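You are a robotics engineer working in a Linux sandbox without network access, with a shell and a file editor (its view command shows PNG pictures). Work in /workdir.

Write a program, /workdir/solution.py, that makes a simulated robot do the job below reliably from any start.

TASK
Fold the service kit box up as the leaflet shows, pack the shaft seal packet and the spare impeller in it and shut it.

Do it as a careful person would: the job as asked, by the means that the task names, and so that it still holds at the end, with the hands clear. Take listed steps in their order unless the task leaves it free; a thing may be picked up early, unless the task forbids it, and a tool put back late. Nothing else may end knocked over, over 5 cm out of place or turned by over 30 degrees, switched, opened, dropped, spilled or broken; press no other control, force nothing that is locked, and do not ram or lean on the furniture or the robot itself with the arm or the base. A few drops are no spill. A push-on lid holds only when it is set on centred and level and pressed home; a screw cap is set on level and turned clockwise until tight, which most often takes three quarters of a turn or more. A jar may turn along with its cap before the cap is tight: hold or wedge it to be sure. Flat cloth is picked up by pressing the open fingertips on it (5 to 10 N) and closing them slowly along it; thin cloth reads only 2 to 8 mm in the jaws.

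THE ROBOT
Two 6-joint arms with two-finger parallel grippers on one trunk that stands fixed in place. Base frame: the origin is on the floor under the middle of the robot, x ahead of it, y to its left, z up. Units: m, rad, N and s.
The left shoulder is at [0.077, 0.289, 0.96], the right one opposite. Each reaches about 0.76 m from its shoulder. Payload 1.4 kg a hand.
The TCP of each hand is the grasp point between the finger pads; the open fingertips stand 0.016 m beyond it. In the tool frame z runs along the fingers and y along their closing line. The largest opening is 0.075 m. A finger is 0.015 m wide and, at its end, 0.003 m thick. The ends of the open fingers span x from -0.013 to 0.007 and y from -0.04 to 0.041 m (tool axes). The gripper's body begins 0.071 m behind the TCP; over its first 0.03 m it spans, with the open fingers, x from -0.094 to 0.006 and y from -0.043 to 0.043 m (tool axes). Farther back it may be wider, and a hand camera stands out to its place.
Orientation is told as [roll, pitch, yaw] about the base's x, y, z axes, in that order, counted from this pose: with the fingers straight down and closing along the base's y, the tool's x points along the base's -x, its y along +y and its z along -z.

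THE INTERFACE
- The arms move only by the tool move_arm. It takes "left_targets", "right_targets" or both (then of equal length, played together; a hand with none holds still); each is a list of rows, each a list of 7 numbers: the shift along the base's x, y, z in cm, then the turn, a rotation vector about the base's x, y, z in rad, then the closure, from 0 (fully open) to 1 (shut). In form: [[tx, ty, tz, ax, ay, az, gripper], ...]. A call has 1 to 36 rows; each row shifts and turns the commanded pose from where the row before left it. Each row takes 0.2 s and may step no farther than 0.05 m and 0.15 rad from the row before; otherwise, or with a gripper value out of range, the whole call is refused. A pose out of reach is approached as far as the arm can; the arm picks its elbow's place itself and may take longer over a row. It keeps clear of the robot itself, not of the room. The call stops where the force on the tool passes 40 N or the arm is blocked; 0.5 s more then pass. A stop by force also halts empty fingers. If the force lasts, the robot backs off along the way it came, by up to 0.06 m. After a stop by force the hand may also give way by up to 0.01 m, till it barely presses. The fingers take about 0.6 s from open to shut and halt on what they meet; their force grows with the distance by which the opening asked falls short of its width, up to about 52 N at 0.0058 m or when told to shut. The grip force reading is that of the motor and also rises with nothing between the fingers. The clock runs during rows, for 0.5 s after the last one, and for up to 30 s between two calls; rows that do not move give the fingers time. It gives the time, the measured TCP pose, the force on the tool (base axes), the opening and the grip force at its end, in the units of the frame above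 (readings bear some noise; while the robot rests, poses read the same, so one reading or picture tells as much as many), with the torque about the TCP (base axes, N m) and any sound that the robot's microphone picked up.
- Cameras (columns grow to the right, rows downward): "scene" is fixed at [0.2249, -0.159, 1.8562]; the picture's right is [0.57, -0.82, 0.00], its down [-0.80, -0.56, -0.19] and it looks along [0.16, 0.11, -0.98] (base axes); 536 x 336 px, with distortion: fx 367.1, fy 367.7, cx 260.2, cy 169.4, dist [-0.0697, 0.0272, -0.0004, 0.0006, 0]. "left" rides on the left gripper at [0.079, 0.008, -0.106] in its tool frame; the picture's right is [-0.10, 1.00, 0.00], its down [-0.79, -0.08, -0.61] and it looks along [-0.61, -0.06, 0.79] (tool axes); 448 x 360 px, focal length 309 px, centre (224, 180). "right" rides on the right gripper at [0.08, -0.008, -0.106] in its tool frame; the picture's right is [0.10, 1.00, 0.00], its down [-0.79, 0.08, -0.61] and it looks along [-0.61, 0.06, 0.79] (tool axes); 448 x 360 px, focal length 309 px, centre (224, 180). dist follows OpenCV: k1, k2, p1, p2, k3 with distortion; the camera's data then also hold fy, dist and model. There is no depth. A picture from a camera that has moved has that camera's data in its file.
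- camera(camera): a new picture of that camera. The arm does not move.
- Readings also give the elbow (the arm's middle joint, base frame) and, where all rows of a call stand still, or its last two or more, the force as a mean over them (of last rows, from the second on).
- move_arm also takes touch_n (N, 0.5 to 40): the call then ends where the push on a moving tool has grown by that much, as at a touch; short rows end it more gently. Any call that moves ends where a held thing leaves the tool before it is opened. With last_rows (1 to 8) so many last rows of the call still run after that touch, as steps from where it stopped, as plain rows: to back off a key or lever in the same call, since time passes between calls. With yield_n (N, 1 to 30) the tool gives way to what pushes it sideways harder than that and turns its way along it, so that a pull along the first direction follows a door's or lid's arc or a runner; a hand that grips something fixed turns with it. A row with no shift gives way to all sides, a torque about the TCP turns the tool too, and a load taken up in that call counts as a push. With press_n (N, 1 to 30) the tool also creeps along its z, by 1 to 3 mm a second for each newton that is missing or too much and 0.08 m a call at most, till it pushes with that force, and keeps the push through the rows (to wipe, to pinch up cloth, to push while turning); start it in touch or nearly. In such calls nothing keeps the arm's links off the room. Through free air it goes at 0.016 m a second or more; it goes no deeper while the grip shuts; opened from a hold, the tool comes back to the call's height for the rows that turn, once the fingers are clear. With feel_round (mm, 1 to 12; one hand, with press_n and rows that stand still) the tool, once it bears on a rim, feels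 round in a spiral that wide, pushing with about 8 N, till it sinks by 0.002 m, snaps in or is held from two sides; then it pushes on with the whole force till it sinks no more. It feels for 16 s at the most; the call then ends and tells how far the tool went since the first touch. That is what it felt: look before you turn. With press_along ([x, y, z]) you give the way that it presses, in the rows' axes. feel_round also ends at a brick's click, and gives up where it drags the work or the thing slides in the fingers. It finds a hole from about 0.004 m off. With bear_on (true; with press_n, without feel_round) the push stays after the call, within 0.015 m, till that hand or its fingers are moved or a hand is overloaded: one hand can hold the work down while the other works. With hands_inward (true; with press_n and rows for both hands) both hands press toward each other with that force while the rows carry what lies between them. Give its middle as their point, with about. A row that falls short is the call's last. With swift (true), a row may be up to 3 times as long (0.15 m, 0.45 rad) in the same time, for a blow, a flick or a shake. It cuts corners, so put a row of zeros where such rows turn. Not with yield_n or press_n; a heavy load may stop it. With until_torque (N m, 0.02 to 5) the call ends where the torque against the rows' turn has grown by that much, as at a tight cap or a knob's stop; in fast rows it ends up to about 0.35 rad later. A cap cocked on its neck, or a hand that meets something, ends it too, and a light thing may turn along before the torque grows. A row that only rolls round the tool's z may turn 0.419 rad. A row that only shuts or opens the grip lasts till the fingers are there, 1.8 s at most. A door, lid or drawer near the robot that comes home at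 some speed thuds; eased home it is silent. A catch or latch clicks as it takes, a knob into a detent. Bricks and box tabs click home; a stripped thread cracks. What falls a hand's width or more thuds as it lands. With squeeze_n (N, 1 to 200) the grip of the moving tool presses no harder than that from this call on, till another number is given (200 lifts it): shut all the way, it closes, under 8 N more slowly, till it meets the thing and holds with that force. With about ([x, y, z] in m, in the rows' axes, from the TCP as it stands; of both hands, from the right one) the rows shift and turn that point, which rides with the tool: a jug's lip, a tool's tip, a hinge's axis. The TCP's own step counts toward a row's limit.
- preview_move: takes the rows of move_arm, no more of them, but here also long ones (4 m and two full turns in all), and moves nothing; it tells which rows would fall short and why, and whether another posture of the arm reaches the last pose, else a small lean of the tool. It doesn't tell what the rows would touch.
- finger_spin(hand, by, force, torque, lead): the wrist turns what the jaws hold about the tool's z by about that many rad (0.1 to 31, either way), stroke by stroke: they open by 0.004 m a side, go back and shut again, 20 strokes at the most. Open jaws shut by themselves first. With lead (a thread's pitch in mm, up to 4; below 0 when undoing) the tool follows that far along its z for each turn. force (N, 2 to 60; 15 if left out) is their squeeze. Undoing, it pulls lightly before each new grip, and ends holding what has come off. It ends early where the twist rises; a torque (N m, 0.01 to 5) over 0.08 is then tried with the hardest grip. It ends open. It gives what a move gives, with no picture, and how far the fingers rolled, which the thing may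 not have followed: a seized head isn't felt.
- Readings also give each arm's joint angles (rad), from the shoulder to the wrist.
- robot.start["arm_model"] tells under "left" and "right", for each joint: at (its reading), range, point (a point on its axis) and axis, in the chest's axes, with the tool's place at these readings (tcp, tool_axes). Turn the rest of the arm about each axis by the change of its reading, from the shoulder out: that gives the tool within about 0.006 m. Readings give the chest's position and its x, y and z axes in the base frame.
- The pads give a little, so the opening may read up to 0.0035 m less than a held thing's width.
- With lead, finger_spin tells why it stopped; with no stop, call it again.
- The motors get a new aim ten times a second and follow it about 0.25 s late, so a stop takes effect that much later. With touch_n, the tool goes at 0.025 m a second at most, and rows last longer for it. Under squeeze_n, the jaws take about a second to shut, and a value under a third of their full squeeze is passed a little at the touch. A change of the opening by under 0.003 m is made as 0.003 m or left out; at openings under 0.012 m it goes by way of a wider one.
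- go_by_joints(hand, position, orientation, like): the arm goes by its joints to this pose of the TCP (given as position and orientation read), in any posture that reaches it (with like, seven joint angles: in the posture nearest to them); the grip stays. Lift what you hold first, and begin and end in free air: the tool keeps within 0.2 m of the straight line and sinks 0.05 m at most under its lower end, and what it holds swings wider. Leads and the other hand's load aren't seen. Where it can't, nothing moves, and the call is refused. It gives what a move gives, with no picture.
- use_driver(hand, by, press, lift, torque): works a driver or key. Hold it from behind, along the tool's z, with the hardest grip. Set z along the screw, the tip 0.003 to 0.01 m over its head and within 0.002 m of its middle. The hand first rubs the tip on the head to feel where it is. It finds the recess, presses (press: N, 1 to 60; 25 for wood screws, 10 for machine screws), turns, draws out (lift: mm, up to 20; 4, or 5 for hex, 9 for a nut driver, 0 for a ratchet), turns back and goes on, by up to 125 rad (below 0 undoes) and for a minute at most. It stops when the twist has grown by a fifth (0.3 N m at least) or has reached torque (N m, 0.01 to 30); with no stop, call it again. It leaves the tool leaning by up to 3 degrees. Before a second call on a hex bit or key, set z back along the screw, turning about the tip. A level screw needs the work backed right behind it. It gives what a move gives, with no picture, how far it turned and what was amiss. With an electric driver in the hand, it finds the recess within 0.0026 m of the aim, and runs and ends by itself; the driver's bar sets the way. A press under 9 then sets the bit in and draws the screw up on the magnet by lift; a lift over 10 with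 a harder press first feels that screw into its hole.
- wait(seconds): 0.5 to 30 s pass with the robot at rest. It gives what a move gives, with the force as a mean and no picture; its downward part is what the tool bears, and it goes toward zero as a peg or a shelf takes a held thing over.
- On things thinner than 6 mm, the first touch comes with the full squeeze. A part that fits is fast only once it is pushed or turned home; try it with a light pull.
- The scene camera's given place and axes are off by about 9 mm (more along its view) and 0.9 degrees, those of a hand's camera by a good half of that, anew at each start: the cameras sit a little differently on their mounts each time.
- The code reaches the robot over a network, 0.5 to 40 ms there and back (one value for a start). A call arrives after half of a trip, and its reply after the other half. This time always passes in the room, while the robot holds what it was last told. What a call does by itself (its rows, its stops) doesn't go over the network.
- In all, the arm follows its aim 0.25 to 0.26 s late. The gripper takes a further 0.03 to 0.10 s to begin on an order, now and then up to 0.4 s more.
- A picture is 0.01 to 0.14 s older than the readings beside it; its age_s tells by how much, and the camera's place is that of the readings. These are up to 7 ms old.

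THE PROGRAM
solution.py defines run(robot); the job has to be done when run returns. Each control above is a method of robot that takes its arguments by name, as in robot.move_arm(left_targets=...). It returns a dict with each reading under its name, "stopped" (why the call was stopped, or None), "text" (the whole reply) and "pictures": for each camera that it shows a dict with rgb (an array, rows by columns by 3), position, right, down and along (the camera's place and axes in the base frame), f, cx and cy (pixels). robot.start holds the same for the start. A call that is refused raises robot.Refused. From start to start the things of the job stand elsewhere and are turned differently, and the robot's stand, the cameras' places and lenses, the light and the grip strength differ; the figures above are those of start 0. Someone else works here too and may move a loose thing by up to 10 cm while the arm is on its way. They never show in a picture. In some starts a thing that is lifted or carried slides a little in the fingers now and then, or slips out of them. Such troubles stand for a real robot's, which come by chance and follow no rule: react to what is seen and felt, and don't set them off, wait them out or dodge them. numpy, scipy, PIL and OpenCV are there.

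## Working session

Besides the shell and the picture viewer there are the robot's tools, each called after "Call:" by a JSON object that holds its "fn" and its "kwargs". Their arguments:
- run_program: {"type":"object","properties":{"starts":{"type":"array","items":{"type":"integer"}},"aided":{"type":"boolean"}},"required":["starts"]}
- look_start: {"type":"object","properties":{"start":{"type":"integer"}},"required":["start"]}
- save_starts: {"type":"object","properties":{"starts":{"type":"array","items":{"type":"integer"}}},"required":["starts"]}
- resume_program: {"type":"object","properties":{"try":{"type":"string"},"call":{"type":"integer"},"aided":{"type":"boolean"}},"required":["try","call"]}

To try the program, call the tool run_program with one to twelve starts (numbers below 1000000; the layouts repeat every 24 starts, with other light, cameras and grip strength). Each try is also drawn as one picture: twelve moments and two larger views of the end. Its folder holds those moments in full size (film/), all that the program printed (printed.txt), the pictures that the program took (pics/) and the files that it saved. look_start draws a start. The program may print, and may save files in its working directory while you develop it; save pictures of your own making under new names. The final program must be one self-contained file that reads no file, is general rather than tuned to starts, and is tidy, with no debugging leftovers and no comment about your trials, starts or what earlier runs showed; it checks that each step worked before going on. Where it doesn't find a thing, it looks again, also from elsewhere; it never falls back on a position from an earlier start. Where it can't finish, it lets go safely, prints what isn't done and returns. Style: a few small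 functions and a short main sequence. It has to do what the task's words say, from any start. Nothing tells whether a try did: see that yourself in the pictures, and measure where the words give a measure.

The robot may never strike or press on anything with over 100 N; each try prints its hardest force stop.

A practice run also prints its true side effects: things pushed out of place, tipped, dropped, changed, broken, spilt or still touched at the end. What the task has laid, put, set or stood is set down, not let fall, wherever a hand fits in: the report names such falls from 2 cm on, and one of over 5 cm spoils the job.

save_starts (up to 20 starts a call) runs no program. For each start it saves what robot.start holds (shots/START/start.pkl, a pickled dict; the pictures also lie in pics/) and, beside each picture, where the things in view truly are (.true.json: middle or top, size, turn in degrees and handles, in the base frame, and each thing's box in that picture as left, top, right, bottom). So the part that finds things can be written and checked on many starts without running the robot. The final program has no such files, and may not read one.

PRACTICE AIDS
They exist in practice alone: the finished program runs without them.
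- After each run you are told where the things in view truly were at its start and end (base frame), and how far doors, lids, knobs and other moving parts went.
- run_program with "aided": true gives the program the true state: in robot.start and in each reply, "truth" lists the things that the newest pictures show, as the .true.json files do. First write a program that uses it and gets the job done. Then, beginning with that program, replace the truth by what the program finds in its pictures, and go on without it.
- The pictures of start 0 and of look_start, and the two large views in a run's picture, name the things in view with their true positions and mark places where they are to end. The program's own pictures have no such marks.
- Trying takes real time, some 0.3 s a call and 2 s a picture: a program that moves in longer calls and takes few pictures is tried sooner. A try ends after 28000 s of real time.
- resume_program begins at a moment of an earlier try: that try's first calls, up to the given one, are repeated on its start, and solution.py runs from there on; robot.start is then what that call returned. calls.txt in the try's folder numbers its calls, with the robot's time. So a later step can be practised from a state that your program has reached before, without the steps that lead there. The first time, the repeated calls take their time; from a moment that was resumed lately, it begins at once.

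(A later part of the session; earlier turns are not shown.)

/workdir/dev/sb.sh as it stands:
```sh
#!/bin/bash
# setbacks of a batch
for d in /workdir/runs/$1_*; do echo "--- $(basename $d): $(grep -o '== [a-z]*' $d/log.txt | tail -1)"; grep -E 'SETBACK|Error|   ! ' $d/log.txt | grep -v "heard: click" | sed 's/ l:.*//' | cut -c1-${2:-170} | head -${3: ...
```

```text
truly, parts that move: service kit box back wall turns from 90 (shut) to 0 (open) degrees: -0 at the start, -2.5 to 90.5 on the way, 87.6 at the end; service kit box left back ear turns from 90 (shut) to 0 (open) degrees: 0 at the start, -43.9 to 148.7 on the way, 89.5 at the end; service kit box left side turns from 90 (shut) to 0 (open) degrees: -0 at the start, -0.1 to 150.7 on the way, 89.5 at the end; service kit box right back ear turns from 90 (shut) to 0 (open) degrees: 0 at the start, -61.6 to 147.1 on the way, 89.5 at the end; service kit box right side turns from 90 (shut) to 0 (open) degrees: -0 at the start, -0 to 156 on the way, 89.8 at the end; service kit box lid turns from 90 (shut) to 0 (open) degrees: 0 at the start, -0.5 to 92.2 on the way, 91.8 at the end; service kit box front wall turns from 90 (shut) to 0 (open) degrees: -0 at the start, -0 to 90.5 on the way, 89.5 at the end; service kit box left lid wing turns from 90 (shut) to 0 (open) degrees: 0 at the start, 0 to 163.6 on the way, 94 at the end

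start 1315: the program ran to its end; ended at 1237 s after 617 calls; force stops 1, the hardest at 40 N; side effects: none; picture: runs/132_start1315/film.png
truly, at the start (base frame, m): service kit box middle [0.474, 0.18, 0.741], turned 24.0 degrees; shaft seal packet middle [0.583, -0.138, 0.749], turned 127.0 degrees; service kit box inside top [0.473, 0.182, 0.743], turned 24.0 degrees; spare impeller middle [0.444, -0.216, 0.748], turned 172.0 degrees; service kit box left back ear middle [0.329, 0.228, 0.741], turned to 0.0 degrees (shut 90.0, open 0.0); service kit box left side middle [0.37, 0.134, 0.741], turned to -0.0 degrees (shut 90.0, open 0.0); service kit box back wall middle [0.432, 0.275, 0.741], turned to -0.0 degrees (shut 90.0, open 0.0); service kit box left lid wing middle [0.298, 0.326, 0.741], turned to 0.0 degrees (shut 90.0, open 0.0); service kit box lid middle [0.392, 0.364, 0.741], turned to 0.0 degrees (shut 90.0, open 0.0); service kit box left front ear middle [0.412, 0.041, 0.741], turned to -0.0 degrees (shut 90.0, open 0.0); service kit box front wall middle [0.515, 0.086, 0.741], turned to -0.0 degrees (shut 90.0, open 0.0); service kit box right back ear middle [0.536, 0.32, 0.741], turned to 0.0 degrees (shut 90.0, open 0.0); service kit box wall top middle [0.527, 0.058, 0.741], turned to -0.0 degrees (shut 90.0, open 0.0); service kit box right side middle [0.577, 0.226, 0.741], turned to -0.0 degrees (shut 90.0, open 0.0); service kit box lid flap middle [0.355, 0.45, 0.741], turned to 0.0 degrees (shut 90.0, open 0.0); service kit box right lid wing middle [0.485, 0.409, 0.741], turned to 0.0 degrees (shut 90.0, open 0.0)
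truly, at the end (base frame, m): service kit box middle [0.424, 0.05, 0.741], turned 8.0 degrees; shaft seal packet middle [0.449, 0.055, 0.752], turned -172.0 degrees; service kit box inside top [0.424, 0.052, 0.743], turned 8.0 degrees; spare impeller middle [0.384, 0.043, 0.751], turned 173.0 degrees; service kit box left back ear middle [0.357, 0.115, 0.768], turned to 89.5 degrees (shut 90.0, open 0.0); service kit box wall top middle [0.434, -0.023, 0.795], turned to 87.7 degrees (shut 90.0, open 0.0); service kit box back wall middle [0.413, 0.127, 0.768], turned to 87.6 degrees (shut 90.0, open 0.0); service kit box front wall middle [0.434, -0.026, 0.768], turned to 89.5 degrees (shut 90.0, open 0.0); service kit box inner wall middle [0.433, -0.019, 0.769], turned to 91.5 degrees (shut 90.0, open 0.0); service kit box lid flap middle [0.433, -0.015, 0.773], turned to 87.6 degrees (shut 90.0, open 0.0); service kit box right back ear middle [0.471, 0.13, 0.768], turned to 89.5 degrees (shut 90.0, open 0.0); service kit box left side middle [0.338, 0.038, 0.768], turned to 90.2 degrees (shut 90.0, open 0.0); service kit box right front ear middle [0.491, -0.015, 0.768], turned to 89.6 degrees (shut 90.0, open 0.0); service kit box lid middle [0.423, 0.057, 0.795], turned to 92.1 degrees (shut 90.0, open 0.0)
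truly, parts that move: service kit box left back ear turns from 90 (shut) to 0 (open) degrees: 0 at the start, -48.5 to 147.7 on the way, 89.5 at the end; service kit box left side turns from 90 (shut) to 0 (open) degrees: -0 at the start, -0 to 152.3 on the way, 90.2 at the end; service kit box back wall turns from 90 (shut) to 0 (open) degrees: -0 at the start, -1.5 to 90.5 on the way, 87.6 at the end; service kit box left lid wing turns from 90 (shut) to 0 (open) degrees: 0 at the start, 0 to 160 on the way, 92 at the end; service kit box lid turns from 90 (shut) to 0 (open) degrees: 0 at the start, -0.4 to 92.2 on the way, 92.1 at the end; service kit box left front ear turns from 90 (shut) to 0 (open) degrees: -0 at the start, -48.6 to 147.7 on the way, 89.6 at the end; service kit box front wall turns from 90 (shut) to 0 (open) degrees: -0 at the start, -0.1 to 90.5 on the way, 89.5 at the end; service kit box right back ear turns from 90 (shut) to 0 (open) degrees: 0 at the start, -64.6 to 147.3 on the way, 89.5 at the end

start 1316: the program ran to its end; ended at 1360 s after 661 calls; force stops 0; side effects: none; picture: runs/132_start1316/film.png
truly, at the start (base frame, m): service kit box middle [0.52, 0.179, 0.741], turned 33.0 degrees; shaft seal packet middle [0.563, -0.173, 0.749], turned 131.0 degrees; service kit box inside top [0.519, 0.18, 0.743], turned 33.0 degrees; spare impeller middle [0.408, -0.087, 0.748], turned 178.0 degrees; service kit box left back ear middle [0.369, 0.202, 0.741], turned to 0.0 degrees (shut 90.0, open 0.0); service kit box left side middle [0.426, 0.116, 0.741], turned to -0.0 degrees (shut 90.0, open 0.0); service kit box left lid wing middle [0.322, 0.293, 0.741], turned to 0.0 degrees (shut 90.0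, open 0.0); service kit box back wall middle [0.463, 0.265, 0.741], turned to -0.0 degrees (shut 90.0, open 0.0); service kit box lid middle [0.41, 0.347, 0.741], turned to -0.0 degrees (shut 90.0, open 0.0); service kit box left front ear middle [0.482, 0.031, 0.741], turned to -0.0 degrees (shut 90.0, open 0.0); service kit box lid flap middle [0.358, 0.425, 0.741], turned to 0.0 degrees (shut 90.0, open 0.0); service kit box front wall middle [0.577, 0.092, 0.741], turned to -0.0 degrees (shut 90.0, open 0.0); service kit box right back ear middle [0.558, 0.326, 0.741], turned to 0.0 degrees (shut 90.0, open 0.0); service kit box right lid wing middle [0.493, 0.406, 0.741], turned to 0.0 degrees (shut 90.0, open 0.0); service kit box right side middle [0.615, 0.241, 0.741], turned to -0.0 degrees (shut 90.0, open 0.0); service kit box wall top middle [0.593, 0.067, 0.741], turned to -0.0 degrees (shut 90.0, open 0.0)
truly, at the end (base frame, m): service kit box middle [0.435, 0.045, 0.741], turned 7.0 degrees; shaft seal packet middle [0.464, 0.052, 0.752], turned -172.0 degrees; service kit box inside top [0.434, 0.046, 0.743], turned 7.0 degrees; spare impeller middle [0.392, 0.041, 0.751], turned 153.0 degrees; service kit box wall top middle [0.444, -0.028, 0.795], turned to 82.4 degrees (shut 90.0, open 0.0); service kit box front wall middle [0.444, -0.032, 0.768], turned to 89.5 degrees (shut 90.0, open 0.0); service kit box inner wall middle [0.443, -0.024, 0.769], turned to 96.7 degrees (shut 90.0, open 0.0); service kit box left back ear middle [0.369, 0.11, 0.768], turned to 89.5 degrees (shut 90.0, open 0.0); service kit box lid flap middle [0.443, -0.02, 0.771], turned to 86.9 degrees (shut 90.0, open 0.0); service kit box left side middle [0.349,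 0.034, 0.768], turned to 90.4 degrees (shut 90.0, open 0.0); service kit box right front ear middle [0.501, -0.021, 0.768], turned to 89.6 degrees (shut 90.0, open 0.0); service kit box left lid wing middle [0.354, 0.038, 0.774], turned to 93.1 degrees (shut 90.0, open 0.0); service kit box right back ear middle [0.482, 0.125, 0.768], turned to 89.5 degrees (shut 90.0, open 0.0); service kit box lid middle [0.434, 0.052, 0.794], turned to 92.9 degrees (shut 90.0, open 0.0)
truly, parts that move: service kit box left back ear turns from 90 (shut) to 0 (open) degrees: 0 at the start, -40.6 to 148.1 on the way, 89.5 at the end; service kit box left side turns from 90 (shut) to 0 (open) degrees: -0 at the start, -0.2 to 149.9 on the way, 90.4 at the end; service kit box left lid wing turns from 90 (shut) to 0 (open) degrees: 0 at the start, -0.1 to 162.1 on the way, 93.1 at the end; service kit box back wall turns from 90 (shut) to 0 (open) degrees: -0 at the start, -3.3 to 90.5 on the way, 87.7 at the end; service kit box lid turns from 90 (shut) to 0 (open) degrees: -0 at the start, -0.6 to 92.9 on the way, 92.9 at the end; service kit box left front ear turns from 90 (shut) to 0 (open) degrees: -0 at the start, -40.7 to 149.4 on the way, 89.6 at the end; service kit box lid flap turns from 90 (shut) to 0 (open) degrees: 0 at the start, 0 to 133 on the way, 86.9 at the end; service kit box front wall turns from 90 (shut) to 0 (open) degrees: -0 at the start, -0 to 90.5 on the way, 89.5 at the end

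start 1317: the program ran to its end; ended at 1323 s after 666 calls; force stops 0; side effects: none; picture: runs/132_start1317/film.png
truly, at the start (base frame, m): service kit box middle [0.501, 0.055, 0.741], turned 19.0 degrees; shaft seal packet middle [0.767, -0.179, 0.749], turned -83.0 degrees; service kit box inside top [0.5, 0.056, 0.743], turned 19.0 degrees; spare impeller middle [0.632, -0.221, 0.748], turned -42.0 degrees; service kit box left back ear middle [0.361, 0.116, 0.741], turned to 0.0 degrees (shut 90.0, open 0.0); service kit box left side middle [0.393, 0.018, 0.741], turned to -0.0 degrees (shut 90.0, open 0.0); service kit box left lid wing middle [0.339, 0.216, 0.741], turned to 0.0 degrees (shut 90.0, open 0.0); service kit box back wall middle [0.468, 0.152, 0.741], turned to -0.0 degrees (shut 90.0, open 0.0); service kit box lid middle [0.436, 0.245, 0.741], turned to 0.0 degrees (shut 90.0, open 0.0); service kit box left front ear middle [0.426, -0.079, 0.741], turned to -0.0 degrees (shut 90.0, open 0.0); service kit box lid flap middle [0.407, 0.334, 0.741], turned to 0.0 degrees (shut 90.0, open 0.0); service kit box front wall middle [0.534, -0.043, 0.741], turned to -0.0 degrees (shut 90.0, open 0.0); service kit box right back ear middle [0.575, 0.188, 0.741], turned to 0.0 degrees (shut 90.0, open 0.0); service kit box right lid wing middle [0.532, 0.281, 0.741], turned to 0.0 degrees (shut 90.0, open 0.0); service kit box wall top middle [0.543, -0.072, 0.741], turned to -0.0 degrees (shut 90.0, open 0.0); service kit box right side middle [0.608, 0.091, 0.741], turned to -0.0 degrees (shut 90.0, open 0.0)
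truly, at the end (base frame, m): service kit box middle [0.418, 0.047, 0.741], turned 8.0 degrees; shaft seal packet middle [0.444, 0.051, 0.752], turned -172.0 degrees; service kit box inside top [0.418, 0.049, 0.743], turned 8.0 degrees; spare impeller middle [0.377, 0.045, 0.751], turned -42.0 degrees; service kit box wall top middle [0.428, -0.026, 0.795], turned to 81.1 degrees (shut 90.0, open 0.0); service kit box front wall middle [0.428, -0.029, 0.768], turned to 89.5 degrees (shut 90.0, open 0.0); service kit box inner wall middle [0.427, -0.022, 0.769], turned to 98.0 degrees (shut 90.0, open 0.0); service kit box lid flap middle [0.427, -0.018, 0.773], turned to 87.6 degrees (shut 90.0, open 0.0); service kit box left back ear middle [0.352, 0.112, 0.768], turned to 89.5 degrees (shut 90.0, open 0.0); service kit box right front ear middle [0.485, -0.018, 0.768], turned to 89.6 degrees (shut 90.0, open 0.0); service kit box left side middle [0.332, 0.035, 0.768], turned to 90.2 degrees (shut 90.0, open 0.0); service kit box right back ear middle [0.465, 0.127, 0.768], turned to 89.5 degrees (shut 90.0, open 0.0); service kit box lid middle [0.417, 0.054, 0.795], turned to 92.2 degrees (shut 90.0, open 0.0)
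truly, parts that move: service kit box left back ear turns from 90 (shut) to 0 (open) degrees: 0 at the start, -60.7 to 147.3 on the way, 89.5 at the end; service kit box left side turns from 90 (shut) to 0 (open) degrees: -0 at the start, -0 to 155.6 on the way, 90.2 at the end; service kit box left lid wing turns from 90 (shut) to 0 (open) degrees: 0 at the start, 0 to 156.3 on the way, 90 at the end; service kit box back wall turns from 90 (shut) to 0 (open) degrees: -0 at the start, -1.5 to 90.5 on the way, 87.6 at the end; service kit box lid turns from 90 (shut) to 0 (open) degrees: 0 at the start, -0.7 to 92.2 on the way, 92.2 at the end; service kit box left front ear turns from 90 (shut) to 0 (open) degrees: -0 at the start, -60.8 to 148 on the way, 89.6 at the end; service kit box lid flap turns from 90 (shut) to 0 (open) degrees: 0 at the start, 0 to 132.6 on the way, 87.6 at the end; service kit box front wall turns from 90 (shut) to 0 (open) degrees: -0 at the start, -0 to 90.5 on the way, 89.5 at the end

start 1318: the program ran to its end; ended at 1288 s after 616 calls; force stops 0; side effects: none; picture: runs/132_start1318/film.png
truly, at the start (base frame, m): service kit box middle [0.37, 0.162, 0.741], turned 77.0 degrees; shaft seal packet middle [0.499, -0.041, 0.749], turned 20.0 degrees; service kit box inside top [0.368, 0.162, 0.743], turned 77.0 degrees; spare impeller middle [0.662, -0.001, 0.748], turned -176.0 degrees; service kit box back wall middle [0.269, 0.185, 0.741], turned to -0.0 degrees (shut 90.0, open 0.0); service kit box left back ear middle [0.244, 0.074, 0.741], turned to 0.0 degrees (shut 90.0, open 0.0); service kit box left side middle [0.344, 0.051, 0.741], turned to 0.0 degrees (shut 90.0, open 0.0);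 service kit box lid middle [0.173, 0.206, 0.741], turned to -0.0 degrees (shut 90.0, open 0.0); service kit box right back ear middle [0.295, 0.295, 0.741], turned to 0.0 degrees (shut 90.0, open 0.0); service kit box left lid wing middle [0.147, 0.108, 0.741], turned to 0.0 degrees (shut 90.0, open 0.0); service kit box right side middle [0.395, 0.272, 0.741], turned to -0.0 degrees (shut 90.0, open 0.0); service kit box right lid wing middle [0.193, 0.307, 0.741], turned to 0.0 degrees (shut 90.0, open 0.0); service kit box front wall middle [0.47, 0.138, 0.741], turned to -0.0 degrees (shut 90.0, open 0.0); service kit box left front ear middle [0.444, 0.028, 0.741], turned to -0.0 degrees (shut 90.0, open 0.0); service kit box wall top middle [0.499, 0.132, 0.741], turned to -0.0 degrees (shut 90.0, open 0.0); service kit box right front ear middle [0.495, 0.249, 0.741], turned to -0.0 degrees (shut 90.0, open 0.0)
truly, at the end (base frame, m): service kit box middle [0.415, 0.052, 0.741], turned 8.0 degrees; shaft seal packet middle [0.44, 0.056, 0.752], turned 8.0 degrees; service kit box inside top [0.415, 0.053, 0.743], turned 8.0 degrees; spare impeller middle [0.371, 0.046, 0.751], turned -130.0 degrees; leaflet middle [0.555, 0.493, 0.873], turned -32.0 degrees; service kit box wall top middle [0.426, -0.021, 0.795], turned to 87.7 degrees (shut 90.0, open 0.0); service kit box left back ear middle [0.348, 0.116, 0.768], turned to 89.5 degrees (shut 90.0, open 0.0); service kit box front wall middle [0.426, -0.025, 0.768], turned to 89.5 degrees (shut 90.0, open 0.0); service kit box inner wall middle [0.425, -0.017, 0.769], turned to 91.5 degrees (shut 90.0, open 0.0); service kit box lid flap middle [0.425, -0.013, 0.773], turned to 87.7 degrees (shut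 90.0, open 0.0); service kit box right front ear middle [0.483, -0.013, 0.768], turned to 89.6 degrees (shut 90.0, open 0.0); service kit box left side middle [0.33, 0.039, 0.768], turned to 90.2 degrees (shut 90.0, open 0.0); service kit box left lid wing middle [0.333, 0.043, 0.775], turned to 89.6 degrees (shut 90.0, open 0.0); service kit box right back ear middle [0.461, 0.133, 0.768], turned to 89.5 degrees (shut 90.0, open 0.0); service kit box lid middle [0.414, 0.059, 0.795], turned to 92.0 degrees (shut 90.0, open 0.0)
truly, parts that move: service kit box back wall turns from 90 (shut) to 0 (open) degrees: -0 at the start, -2.3 to 90.5 on the way, 87.6 at the end; service kit box left back ear turns from 90 (shut) to 0 (open) degrees: 0 at the start, -42.4 to 148.1 on the way, 89.5 at the end; service kit box left side turns from 90 (shut) to 0 (open) degrees: 0 at the start, -0.1 to 150.3 on the way, 90.2 at the end; service kit box lid turns from 90 (shut) to 0 (open) degrees: -0 at the start, -0.6 to 92.2 on the way, 92 at the end; service kit box right back ear turns from 90 (shut) to 0 (open) degrees: 0 at the start, -68.7 to 147.5 on the way, 89.5 at the end; service kit box left lid wing turns from 90 (shut) to 0 (open) degrees: 0 at the start, 0 to 155.9 on the way, 89.6 at the end; service kit box right side turns from 90 (shut) to 0 (open) degrees: -0 at the start, -0 to 158 on the way, 89.5 at the end; service kit box right lid wing turns from 90 (shut) to 0 (open) degrees: 0 at the start, 0 to 172 on the way, 99.1 at the end

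start 1319: the program ran to its end; ended at 1350 s after 676 calls; force stops 1, the hardest at 40 N; side effects: none; picture: runs/132_start1319/film.png
truly, at the start (base frame, m): service kit box middle [0.429, 0.195, 0.741], turned -17.0 degrees; shaft seal packet middle [0.627, -0.139, 0.749], turned 103.0 degrees; service kit box inside top [0.43, 0.196, 0.743], turned -17.0 degrees; spare impeller middle [0.365, -0.23, 0.748], turned 148.0 degrees; service kit box left side middle [0.321, 0.227, 0.741], turned to -0.0 degrees (shut 90.0, open 0.0); service kit box left front ear middle [0.292, 0.129, 0.741], turned to -0.0 degrees (shut 90.0, open 0.0); service kit box front wall middle [0.4, 0.096, 0.741], turned to -0.0 degrees (shut 90.0, open 0.0); service kit box wall top middle [0.391, 0.067, 0.741], turned to -0.0 degrees (shut 90.0, open 0.0); service kit box left back ear middle [0.351, 0.325, 0.741], turned to 0.0 degrees (shut 90.0, open 0.0); service kit box inner wall middle [0.382, 0.039, 0.741], turned to -0.0 degrees (shut 90.0, open 0.0); service kit box back wall middle [0.459, 0.293, 0.741], turned to -0.0 degrees (shut 90.0, open 0.0); service kit box right side middle [0.538, 0.162, 0.741], turned to -0.0 degrees (shut 90.0, open 0.0); service kit box right front ear middle [0.508, 0.064, 0.741], turned to -0.0 degrees (shut 90.0, open 0.0); service kit box right back ear middle [0.567, 0.26, 0.741], turned to 0.0 degrees (shut 90.0, open 0.0); service kit box left lid wing middle [0.391, 0.42, 0.741], turned to 0.0 degrees (shut 90.0, open 0.0); service kit box lid middle [0.488, 0.387, 0.741], turned to 0.0 degrees (shut 90.0, open 0.0)
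truly, at the end (base frame, m): service kit box middle [0.427, 0.045, 0.741], turned 8.0 degrees; shaft seal packet middle [0.457, 0.051, 0.752], turned 10.0 degrees; service kit box inside top [0.427, 0.046, 0.743], turned 8.0 degrees; spare impeller middle [0.386, 0.041, 0.751], turned 148.0 degrees; service kit box wall top middle [0.438, -0.028, 0.795], turned to 83.7 degrees (shut 90.0, open 0.0); service kit box front wall middle [0.438, -0.031, 0.768], turned to 89.5 degrees (shut 90.0, open 0.0); service kit box inner wall middle [0.437, -0.024, 0.769], turned to 95.5 degrees (shut 90.0, open 0.0); service kit box lid flap middle [0.437, -0.02, 0.773], turned to 87.5 degrees (shut 90.0, open 0.0); service kit box left back ear middle [0.36, 0.109, 0.768], turned to 89.5 degrees (shut 90.0, open 0.0); service kit box back wall middle [0.416, 0.122, 0.768], turned to 87.6 degrees (shut 90.0, open 0.0); service kit box left side middle [0.341, 0.032, 0.768], turned to 89.8 degrees (shut 90.0, open 0.0); service kit box right front ear middle [0.495, -0.019, 0.768], turned to 89.6 degrees (shut 90.0, open 0.0); service kit box left lid wing middle [0.346, 0.037, 0.774], turned to 90.5 degrees (shut 90.0, open 0.0); service kit box right back ear middle [0.473, 0.126, 0.768], turned to 89.5 degrees (shut 90.0, open 0.0); service kit box lid middle [0.426, 0.052, 0.795], turned to 92.2 degrees (shut 90.0, open 0.0)
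truly, parts that move: service kit box left side turns from 90 (shut) to 0 (open) degrees: -0 at the start, -0 to 151.6 on the way, 89.8 at the end; service kit box left front ear turns from 90 (shut) to 0 (open) degrees: -0 at the start, -47.5 to 148.3 on the way, 89.6 at the end; service kit box front wall turns from 90 (shut) to 0 (open) degrees: -0 at the start, -0.1 to 90.5 on the way, 89.5 at the end; service kit box wall top turns from 90 (shut) to 0 (open) degrees: -0 at the start, -0.3 to 98.4 on the way, 83.7 at the end; service kit box left back ear turns from 90 (shut) to 0 (open) degrees: 0 at the start, -47.4 to 147.6 on the way, 89.5 at the end; service kit box inner wall turns from 90 (shut) to 0 (open) degrees: -0 at the start, -1.6 to 110.6 on the way, 95.5 at the end; service kit box back wall turns from 90 (shut) to 0 (open) degrees: -0 at the start, -2.1 to 90.5 on the way, 87.6 at the end; service kit box right side turns from 90 (shut) to 0 (open) degrees: -0 at the start, -0 to 155.1 on the way, 89.5 at the end

start 1320: the program ran to its end; ended at 1094 s after 551 calls; force stops 0; side effects: none; picture: runs/132_start1320/film.png
truly, at the start (base frame, m): service kit box middle [0.338, 0.105, 0.741], turned 45.0 degrees; shaft seal packet middle [0.613, -0.237, 0.749], turned -173.0 degrees; service kit box inside top [0.337, 0.106, 0.743], turned 45.0 degrees; spare impeller middle [0.562, -0.062, 0.748], turned 34.0 degrees; service kit box back wall middle [0.265, 0.177, 0.741], turned to -0.0 degrees (shut 90.0, open 0.0); service kit box left side middle [0.259, 0.024, 0.741], turned to -0.0 degrees (shut 90.0, open 0.0); service kit box right side middle [0.418, 0.185, 0.741], turned to -0.0 degrees (shut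 90.0, open 0.0); service kit box left back ear middle [0.186, 0.096, 0.741], turned to 0.0 degrees (shut 90.0, open 0.0); service kit box right back ear middle [0.344, 0.257, 0.741], turned to 0.0 degrees (shut 90.0, open 0.0); service kit box front wall middle [0.412, 0.032, 0.741], turned to -0.0 degrees (shut 90.0, open 0.0); service kit box lid middle [0.195, 0.246, 0.741], turned to 0.0 degrees (shut 90.0, open 0.0); service kit box wall top middle [0.433, 0.011, 0.741], turned to -0.0 degrees (shut 90.0, open 0.0); service kit box left front ear middle [0.332, -0.048, 0.741], turned to -0.0 degrees (shut 90.0, open 0.0); service kit box right front ear middle [0.491, 0.113, 0.741], turned to -0.0 degrees (shut 90.0, open 0.0); service kit box left lid wing middle [0.121, 0.175, 0.741], turned to 0.0 degrees (shut 90.0, open 0.0); service kit box right lid wing middle [0.264, 0.321, 0.741], turned to 0.0 degrees (shut 90.0, open 0.0)
truly, at the end (base frame, m): service kit box middle [0.407, 0.029, 0.741], turned 12.0 degrees; shaft seal packet middle [0.439, 0.037, 0.752], turned -172.0 degrees; service kit box inside top [0.407, 0.03, 0.743], turned 12.0 degrees; spare impeller middle [0.367, 0.023, 0.751], turned 19.0 degrees; service kit box wall top middle [0.422, -0.043, 0.795], turned to 87.0 degrees (shut 90.0, open 0.0); service kit box front wall middle [0.423, -0.046, 0.768], turned to 89.5 degrees (shut 90.0, open 0.0); service kit box inner wall middle [0.421, -0.039, 0.769], turned to 92.2 degrees (shut 90.0, open 0.0); service kit box lid flap middle [0.42, -0.035, 0.774], turned to 87.9 degrees (shut 90.0, open 0.0); service kit box left back ear middle [0.336, 0.089, 0.768], turned to 89.5 degrees (shut 90.0, open 0.0); leaflet middle [0.608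, 0.331, 0.873], turned -62.0 degrees; service kit box left side middle [0.322, 0.011, 0.768], turned to 90.1 degrees (shut 90.0, open 0.0); service kit box left lid wing middle [0.326, 0.016, 0.775], turned to 91.1 degrees (shut 90.0, open 0.0); service kit box right front ear middle [0.478, -0.031, 0.768], turned to 89.6 degrees (shut 90.0, open 0.0); service kit box right back ear middle [0.448, 0.112, 0.768], turned to 89.5 degrees (shut 90.0, open 0.0); service kit box lid middle [0.405, 0.036, 0.795], turned to 91.8 degrees (shut 90.0, open 0.0)
truly, parts that move: service kit box back wall turns from 90 (shut) to 0 (open) degrees: -0 at the start, -1.4 to 90.5 on the way, 87.6 at the end; service kit box left side turns from 90 (shut) to 0 (open) degrees: -0 at the start, -0 to 156.4 on the way, 90.1 at the end; service kit box right side turns from 90 (shut) to 0 (open) degrees: -0 at the start, -0 to 149 on the way, 89.6 at the end; service kit box left back ear turns from 90 (shut) to 0 (open) degrees: 0 at the start, -63.5 to 147.4 on the way, 89.5 at the end; service kit box right back ear turns from 90 (shut) to 0 (open) degrees: 0 at the start, -37 to 147.5 on the way, 89.5 at the end; service kit box front wall turns from 90 (shut) to 0 (open) degrees: -0 at the start, -0.1 to 90.5 on the way, 89.5 at the end; service kit box lid turns from 90 (shut) to 0 (open) degrees: 0 at the start, -0.6 to 92.2 on the way, 91.8 at the end; service kit box wall top turns from 90 (shut) to 0 (open) degrees: -0 at the start, -0.3 to 98.5 on the way, 87 at the end

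start 1321: the program ran to its end; ended at 1141 s after 573 calls; force stops 0; side effects: none; picture: runs/132_start1321/film.png
truly, at the start (base frame, m): service kit box middle [0.421, 0.169, 0.741], turned 25.0 degrees; shaft seal packet middle [0.524, -0.183, 0.749], turned -166.0 degrees; service kit box inside top [0.42, 0.171, 0.743], turned 25.0 degrees; spare impeller middle [0.451, -0.123, 0.748], turned 144.0 degrees; service kit box left back ear middle [0.275, 0.214, 0.741], turned to 0.0 degrees (shut 90.0, open 0.0); service kit box back wall middle [0.377, 0.263, 0.741], turned to -0.0 degrees (shut 90.0, open 0.0); service kit box left side middle [0.319, 0.121, 0.741], turned to -0.0 degrees (shut 90.0, open 0.0); service kit box left lid wing middle [0.241, 0.31, 0.741], turned to 0.0 degrees (shut 90.0, open 0.0); service kit box lid middle [0.335, 0.351, 0.741], turned to 0.0 degrees (shut 90.0, open 0.0); service kit box right back ear middle [0.479, 0.311, 0.741], turned to 0.0 degrees (shut 90.0, open 0.0); service kit box right side middle [0.523, 0.218, 0.741], turned to -0.0 degrees (shut 90.0, open 0.0); service kit box left front ear middle [0.363, 0.028, 0.741], turned to -0.0 degrees (shut 90.0, open 0.0); service kit box front wall middle [0.465, 0.076, 0.741], turned to -0.0 degrees (shut 90.0, open 0.0); service kit box right lid wing middle [0.426, 0.398, 0.741], turned to 0.0 degrees (shut 90.0, open 0.0); service kit box lid flap middle [0.295, 0.436, 0.741], turned to 0.0 degrees (shut 90.0, open 0.0); service kit box wall top middle [0.478, 0.049, 0.741], turned to -0.0 degrees (shut 90.0, open 0.0)
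truly, at the end (base frame, m): service kit box middle [0.426, 0.045, 0.741], turned 8.0 degrees; shaft seal packet middle [0.454, 0.05, 0.752], turned -173.0 degrees; service kit box inside top [0.426, 0.047, 0.743], turned 8.0 degrees; spare impeller middle [0.389, 0.04, 0.751], turned 128.0 degrees; service kit box wall top middle [0.437, -0.028, 0.795], turned to 86.5 degrees (shut 90.0, open 0.0); service kit box left back ear middle [0.36, 0.11, 0.768], turned to 89.5 degrees (shut 90.0, open 0.0); service kit box front wall middle [0.437, -0.031, 0.768], turned to 89.5 degrees (shut 90.0, open 0.0); service kit box inner wall middle [0.436, -0.024, 0.769], turned to 92.7 degrees (shut 90.0, open 0.0); service kit box lid flap middle [0.435, -0.02, 0.774], turned to 87.8 degrees (shut 90.0, open 0.0); leaflet middle [0.614, 0.429, 0.873], turned -37.0 degrees; service kit box left side middle [0.341, 0.033, 0.768], turned to 90.0 degrees (shut 90.0, open 0.0); service kit box right front ear middle [0.493, -0.02, 0.768], turned to 89.6 degrees (shut 90.0, open 0.0); service kit box right back ear middle [0.473, 0.126, 0.768], turned to 89.5 degrees (shut 90.0, open 0.0); service kit box lid middle [0.425, 0.052, 0.795], turned to 91.9 degrees (shut 90.0, open 0.0)
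truly, parts that move: service kit box left back ear turns from 90 (shut) to 0 (open) degrees: 0 at the start, -49.5 to 147.8 on the way, 89.5 at the end; service kit box back wall turns from 90 (shut) to 0 (open) degrees: -0 at the start, -1.4 to 90.5 on the way, 87.6 at the end; service kit box left side turns from 90 (shut) to 0 (open) degrees: -0 at the start, -0 to 152.2 on the way, 90 at the end; service kit box left lid wing turns from 90 (shut) to 0 (open) degrees: 0 at the start, 0 to 155.3 on the way, 89.7 at the end; service kit box lid turns from 90 (shut) to 0 (open) degrees: 0 at the start, -0.7 to 92.2 on the way, 91.9 at the end; service kit box right back ear turns from 90 (shut) to 0 (open) degrees: 0 at the start, -55.4 to 147.3 on the way, 89.5 at the end; service kit box right side turns from 90 (shut) to 0 (open) degrees: -0 at the start, -0 to 154 on the way, 89.5 at the end; service kit box left front ear turns from 90 (shut) to 0 (open) degrees: -0 at the start, -49.5 to 147.7 on the way, 89.6 at the end

start 1322: the program ran to its end; ended at 1225 s after 619 calls; force stops 0; side effects: none; picture: runs/132_start1322/film.png
truly, at the start (base frame, m): service kit box middle [0.512, 0.149, 0.741], turned 35.0 degrees; shaft seal packet middle [0.584, -0.113, 0.749], turned -133.0 degrees; service kit box inside top [0.511, 0.151, 0.743], turned 35.0 degrees; spare impeller middle [0.399, -0.137, 0.748], turned 58.0 degrees; service kit box left back ear middle [0.36, 0.17, 0.741], turned to 0.0 degrees (shut 90.0, open 0.0); service kit box left lid wing middle [0.311, 0.26, 0.741], turned to 0.0 degrees (shut 90.0, open 0.0); service kit box back wall middle [0.453, 0.235, 0.741], turned to -0.0 degrees (shut 90.0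, open 0.0); service kit box lid middle [0.398, 0.315, 0.741], turned to -0.0 degrees (shut 90.0, open 0.0); service kit box left side middle [0.418, 0.085, 0.741], turned to -0.0 degrees (shut 90.0, open 0.0); service kit box lid flap middle [0.345, 0.392, 0.741], turned to 0.0 degrees (shut 90.0, open 0.0); service kit box right lid wing middle [0.48, 0.376, 0.741], turned to 0.0 degrees (shut 90.0, open 0.0); service kit box right back ear middle [0.547, 0.298, 0.741], turned to 0.0 degrees (shut 90.0, open 0.0); service kit box left front ear middle [0.477, 0.001, 0.741], turned to -0.0 degrees (shut 90.0, open 0.0); service kit box right side middle [0.605, 0.214, 0.741], turned to -0.0 degrees (shut 90.0, open 0.0); service kit box front wall middle [0.57, 0.064, 0.741], turned to -0.0 degrees (shut 90.0, open 0.0); service kit box wall top middle [0.587, 0.04, 0.741], turned to -0.0 degrees (shut 90.0, open 0.0)
truly, at the end (base frame, m): service kit box middle [0.424, 0.035, 0.741], turned 7.0 degrees; shaft seal packet middle [0.452, 0.043, 0.752], turned -174.0 degrees; service kit box inside top [0.424, 0.037, 0.743], turned 7.0 degrees; spare impeller middle [0.384, 0.029, 0.751], turned 42.0 degrees; service kit box wall top middle [0.433, -0.038, 0.795], turned to 87.8 degrees (shut 90.0, open 0.0); service kit box front wall middle [0.433, -0.041, 0.768], turned to 89.5 degrees (shut 90.0, open 0.0); service kit box inner wall middle [0.433, -0.034, 0.769], turned to 91.4 degrees (shut 90.0, open 0.0); service kit box left back ear middle [0.358, 0.101, 0.768], turned to 89.5 degrees (shut 90.0, open 0.0); service kit box lid flap middle [0.432, -0.029, 0.773], turned to 87.6 degrees (shut 90.0, open 0.0); service kit box left side middle [0.338, 0.025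, 0.768], turned to 90.2 degrees (shut 90.0, open 0.0); service kit box right front ear middle [0.49, -0.03, 0.768], turned to 89.6 degrees (shut 90.0, open 0.0); service kit box left lid wing middle [0.342, 0.029, 0.775], turned to 90.4 degrees (shut 90.0, open 0.0); service kit box right back ear middle [0.472, 0.115, 0.768], turned to 89.5 degrees (shut 90.0, open 0.0); service kit box lid middle [0.423, 0.042, 0.795], turned to 92.1 degrees (shut 90.0, open 0.0)
truly, parts that move: service kit box left back ear turns from 90 (shut) to 0 (open) degrees: 0 at the start, -37.7 to 147.4 on the way, 89.5 at the end; service kit box left lid wing turns from 90 (shut) to 0 (open) degrees: 0 at the start, 0 to 157.1 on the way, 90.4 at the end; service kit box back wall turns from 90 (shut) to 0 (open) degrees: -0 at the start, -1.9 to 90.5 on the way, 87.6 at the end; service kit box lid turns from 90 (shut) to 0 (open) degrees: -0 at the start, -0.6 to 92.2 on the way, 92.1 at the end; service kit box left side turns from 90 (shut) to 0 (open) degrees: -0 at the start, -0.1 to 149.2 on the way, 90.2 at the end; service kit box lid flap turns from 90 (shut) to 0 (open) degrees: 0 at the start, 0 to 135 on the way, 87.6 at the end; service kit box right lid wing turns from 90 (shut) to 0 (open) degrees: 0 at the start, 0 to 172 on the way, 98.5 at the end; service kit box right back ear turns from 90 (shut) to 0 (open) degrees: 0 at the start, -69.7 to 148.2 on the way, 89.5 at the end

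start 1323: the program ran to its end; ended at 1152 s after 565 calls; force stops 1, the hardest at 40 N; side effects: none; picture: runs/132_start1323/film.png
truly, at the start (base frame, m): service kit box middle [0.377, 0.13, 0.741], turned 60.0 degrees; shaft seal packet middle [0.538, -0.136, 0.749], turned -14.0 degrees; service kit box inside top [0.376, 0.13, 0.743], turned 60.0 degrees; spare impeller middle [0.641, -0.002, 0.748], turned -165.0 degrees; service kit box back wall middle [0.287, 0.181, 0.741], turned to -0.0 degrees (shut 90.0, open 0.0); service kit box left back ear middle [0.232, 0.082, 0.741], turned to 0.0 degrees (shut 90.0, open 0.0); service kit box left side middle [0.321, 0.031, 0.741], turned to -0.0 degrees (shut 90.0, open 0.0); service kit box lid middle [0.202, 0.229, 0.741], turned to 0.0 degrees (shut 90.0, open 0.0); service kit box right back ear middle [0.344, 0.278, 0.741], turned to 0.0 degrees (shut 90.0, open 0.0); service kit box left lid wing middle [0.149, 0.141, 0.741], turned to 0.0 degrees (shut 90.0, open 0.0); service kit box right side middle [0.433, 0.228, 0.741], turned to -0.0 degrees (shut 90.0, open 0.0); service kit box front wall middle [0.467, 0.079, 0.741], turned to -0.0 degrees (shut 90.0, open 0.0); service kit box right lid wing middle [0.25, 0.319, 0.741], turned to 0.0 degrees (shut 90.0, open 0.0); service kit box left front ear middle [0.411, -0.019, 0.741], turned to -0.0 degrees (shut 90.0, open 0.0); service kit box wall top middle [0.493, 0.064, 0.741], turned to -0.0 degrees (shut 90.0, open 0.0); service kit box right front ear middle [0.522, 0.177, 0.741], turned to -0.0 degrees (shut 90.0, open 0.0)
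truly, at the end (base frame, m): service kit box middle [0.427, 0.052, 0.741], turned 9.0 degrees; shaft seal packet middle [0.457, 0.057, 0.752], turned 9.0 degrees; service kit box inside top [0.426, 0.054, 0.743], turned 9.0 degrees; spare impeller middle [0.389, 0.046, 0.751], turned -178.0 degrees; service kit box wall top middle [0.438, -0.021, 0.795], turned to 86.1 degrees (shut 90.0, open 0.0); leaflet middle [0.589, 0.451, 0.873], turned -30.0 degrees; service kit box front wall middle [0.439, -0.024, 0.768], turned to 89.5 degrees (shut 90.0, open 0.0); service kit box inner wall middle [0.438, -0.017, 0.769], turned to 93.1 degrees (shut 90.0, open 0.0); service kit box lid flap middle [0.437, -0.012, 0.771], turned to 87.0 degrees (shut 90.0, open 0.0); service kit box left back ear middle [0.359, 0.116, 0.768], turned to 89.5 degrees (shut 90.0, open 0.0); service kit box right front ear middle [0.495, -0.011, 0.768], turned to 89.6 degrees (shut 90.0, open 0.0); service kit box left side middle [0.341, 0.039, 0.768], turned to 90.0 degrees (shut 90.0, open 0.0); service kit box right back ear middle [0.472, 0.134, 0.768], turned to 89.5 degrees (shut 90.0, open 0.0); service kit box lid middle [0.426, 0.059, 0.794], turned to 92.8 degrees (shut 90.0, open 0.0)
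truly, parts that move: service kit box back wall turns from 90 (shut) to 0 (open) degrees: -0 at the start, -2.6 to 90.5 on the way, 87.7 at the end; service kit box left back ear turns from 90 (shut) to 0 (open) degrees: 0 at the start, -41.4 to 147.3 on the way, 89.5 at the end; service kit box left side turns from 90 (shut) to 0 (open) degrees: -0 at the start, -0 to 150.1 on the way, 90 at the end; service kit box lid turns from 90 (shut) to 0 (open) degrees: 0 at the start, -0.5 to 92.8 on the way, 92.8 at the end; service kit box right back ear turns from 90 (shut) to 0 (open) degrees: 0 at the start, -47 to 147.1 on the way, 89.5 at the end; service kit box left lid wing turns from 90 (shut) to 0 (open) degrees: 0 at the start, 0 to 151 on the way, 88.1 at the end; service kit box right side turns from 90 (shut) to 0 (open) degrees: -0 at the start, -0 to 151.7 on the way, 89.5 at the end; service kit box front wall turns from 90 (shut) to 0 (open) degrees: -0 at the start, -0 to 90.5 on the way, 89.5 at the end
```

```bash
cd /workdir/dev; sh sb.sh 132 170 2; for k in 1315 1319 1323; do echo == $k; grep -n -i "force\b.*40\|stopped\|passed" ../runs/132_start$k/log.txt | head -5 | cut -c1-250; done; ls ../runs/132_start1315
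```

```text
--- 132_start1312: == shut
85 SETBACK a flap could not be lifted
354 SETBACK a flap could not be lifted
--- 132_start1313: == shut
142 SETBACK a flap could not be lifted
   ! 318 ['stopped in row 8 (right hand): the held thing left the tool; the commanded pose is now the measured one']
--- 132_start1314: == shut
385 SETBACK a flap could not be lifted
447 SETBACK a flap could not be lifted
--- 132_start1315: == shut
   ! 303 ['stopped in row 10 (right hand): the force on the tool passed its limit at 40 N (the readings are from after the stop); the commanded pose is now the measured o
   ! 309 ['stopped in row 12 (right hand): the held thing left the tool; the commanded pose is now the measured one']
--- 132_start1316: == shut
   ! 290 ['stopped in row 4 (right hand): the held thing left the tool; the commanded pose is now the measured one']
376 SETBACK a flap could not be lifted
--- 132_start1317: == shut
131 SETBACK a flap could not be lifted
   ! 308 ['stopped in row 11 (right hand): the held thing left the tool; the commanded pose is now the measured one']
--- 132_start1318: == shut
381 SETBACK a flap could not be lifted
   ! 393 ["right hand out of reach, approached as far as the arm can: row 11 (row 11: the arm would meet the robot's body; short by 0.005 m and 0.017 rad)"]
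--- 132_start1319: == shut
293 SETBACK the front does not stay folded
   ! 367 ['stopped in row 7 (right hand): the force on the tool passed its limit at 40 N (the readings are from after the stop); the commanded pose is now the measured on
--- 132_start1320: == shut
--- 132_start1321: == shut
--- 132_start1322: == shut
   ! 409 ['stopped in row 21 (left hand): the arm was blocked (hand on something outside); the commanded pose is now the measured one']
409 SETBACK a move was cut short: stopped in row 21 (left hand): the arm was blocked (hand on something outside); the commanded pose is now the measured one
--- 132_start1323: == shut
   ! 277 ['stopped in row 9 (right hand): the force on the tool passed its limit at 40 N (the readings are from after the stop); the commanded pose is now the measured on
== 1315
222:   ! 303 ['stopped in row 10 (right hand): the force on the tool passed its limit at 40 N (the readings are from after the stop); the commanded pose is now the measured one']
227:   ! 309 ['stopped in row 12 (right hand): the held thing left the tool; the commanded pose is now the measured one']
== 1319
277:   ! 367 ['stopped in row 7 (right hand): the force on the tool passed its limit at 40 N (the readings are from after the stop); the commanded pose is now the measured one']
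278:   ! 368 ['heard: click, click', 'stopped in row 2 (right hand): the held thing left the tool; the commanded pose is now the measured one']
== 1323
205:   ! 277 ['stopped in row 9 (right hand): the force on the tool passed its limit at 40 N (the readings are from after the stop); the commanded pose is now the measured one']
calls.txt
film
film.png
log.txt
pics
pics.pkl
printed.txt
solution.py
```

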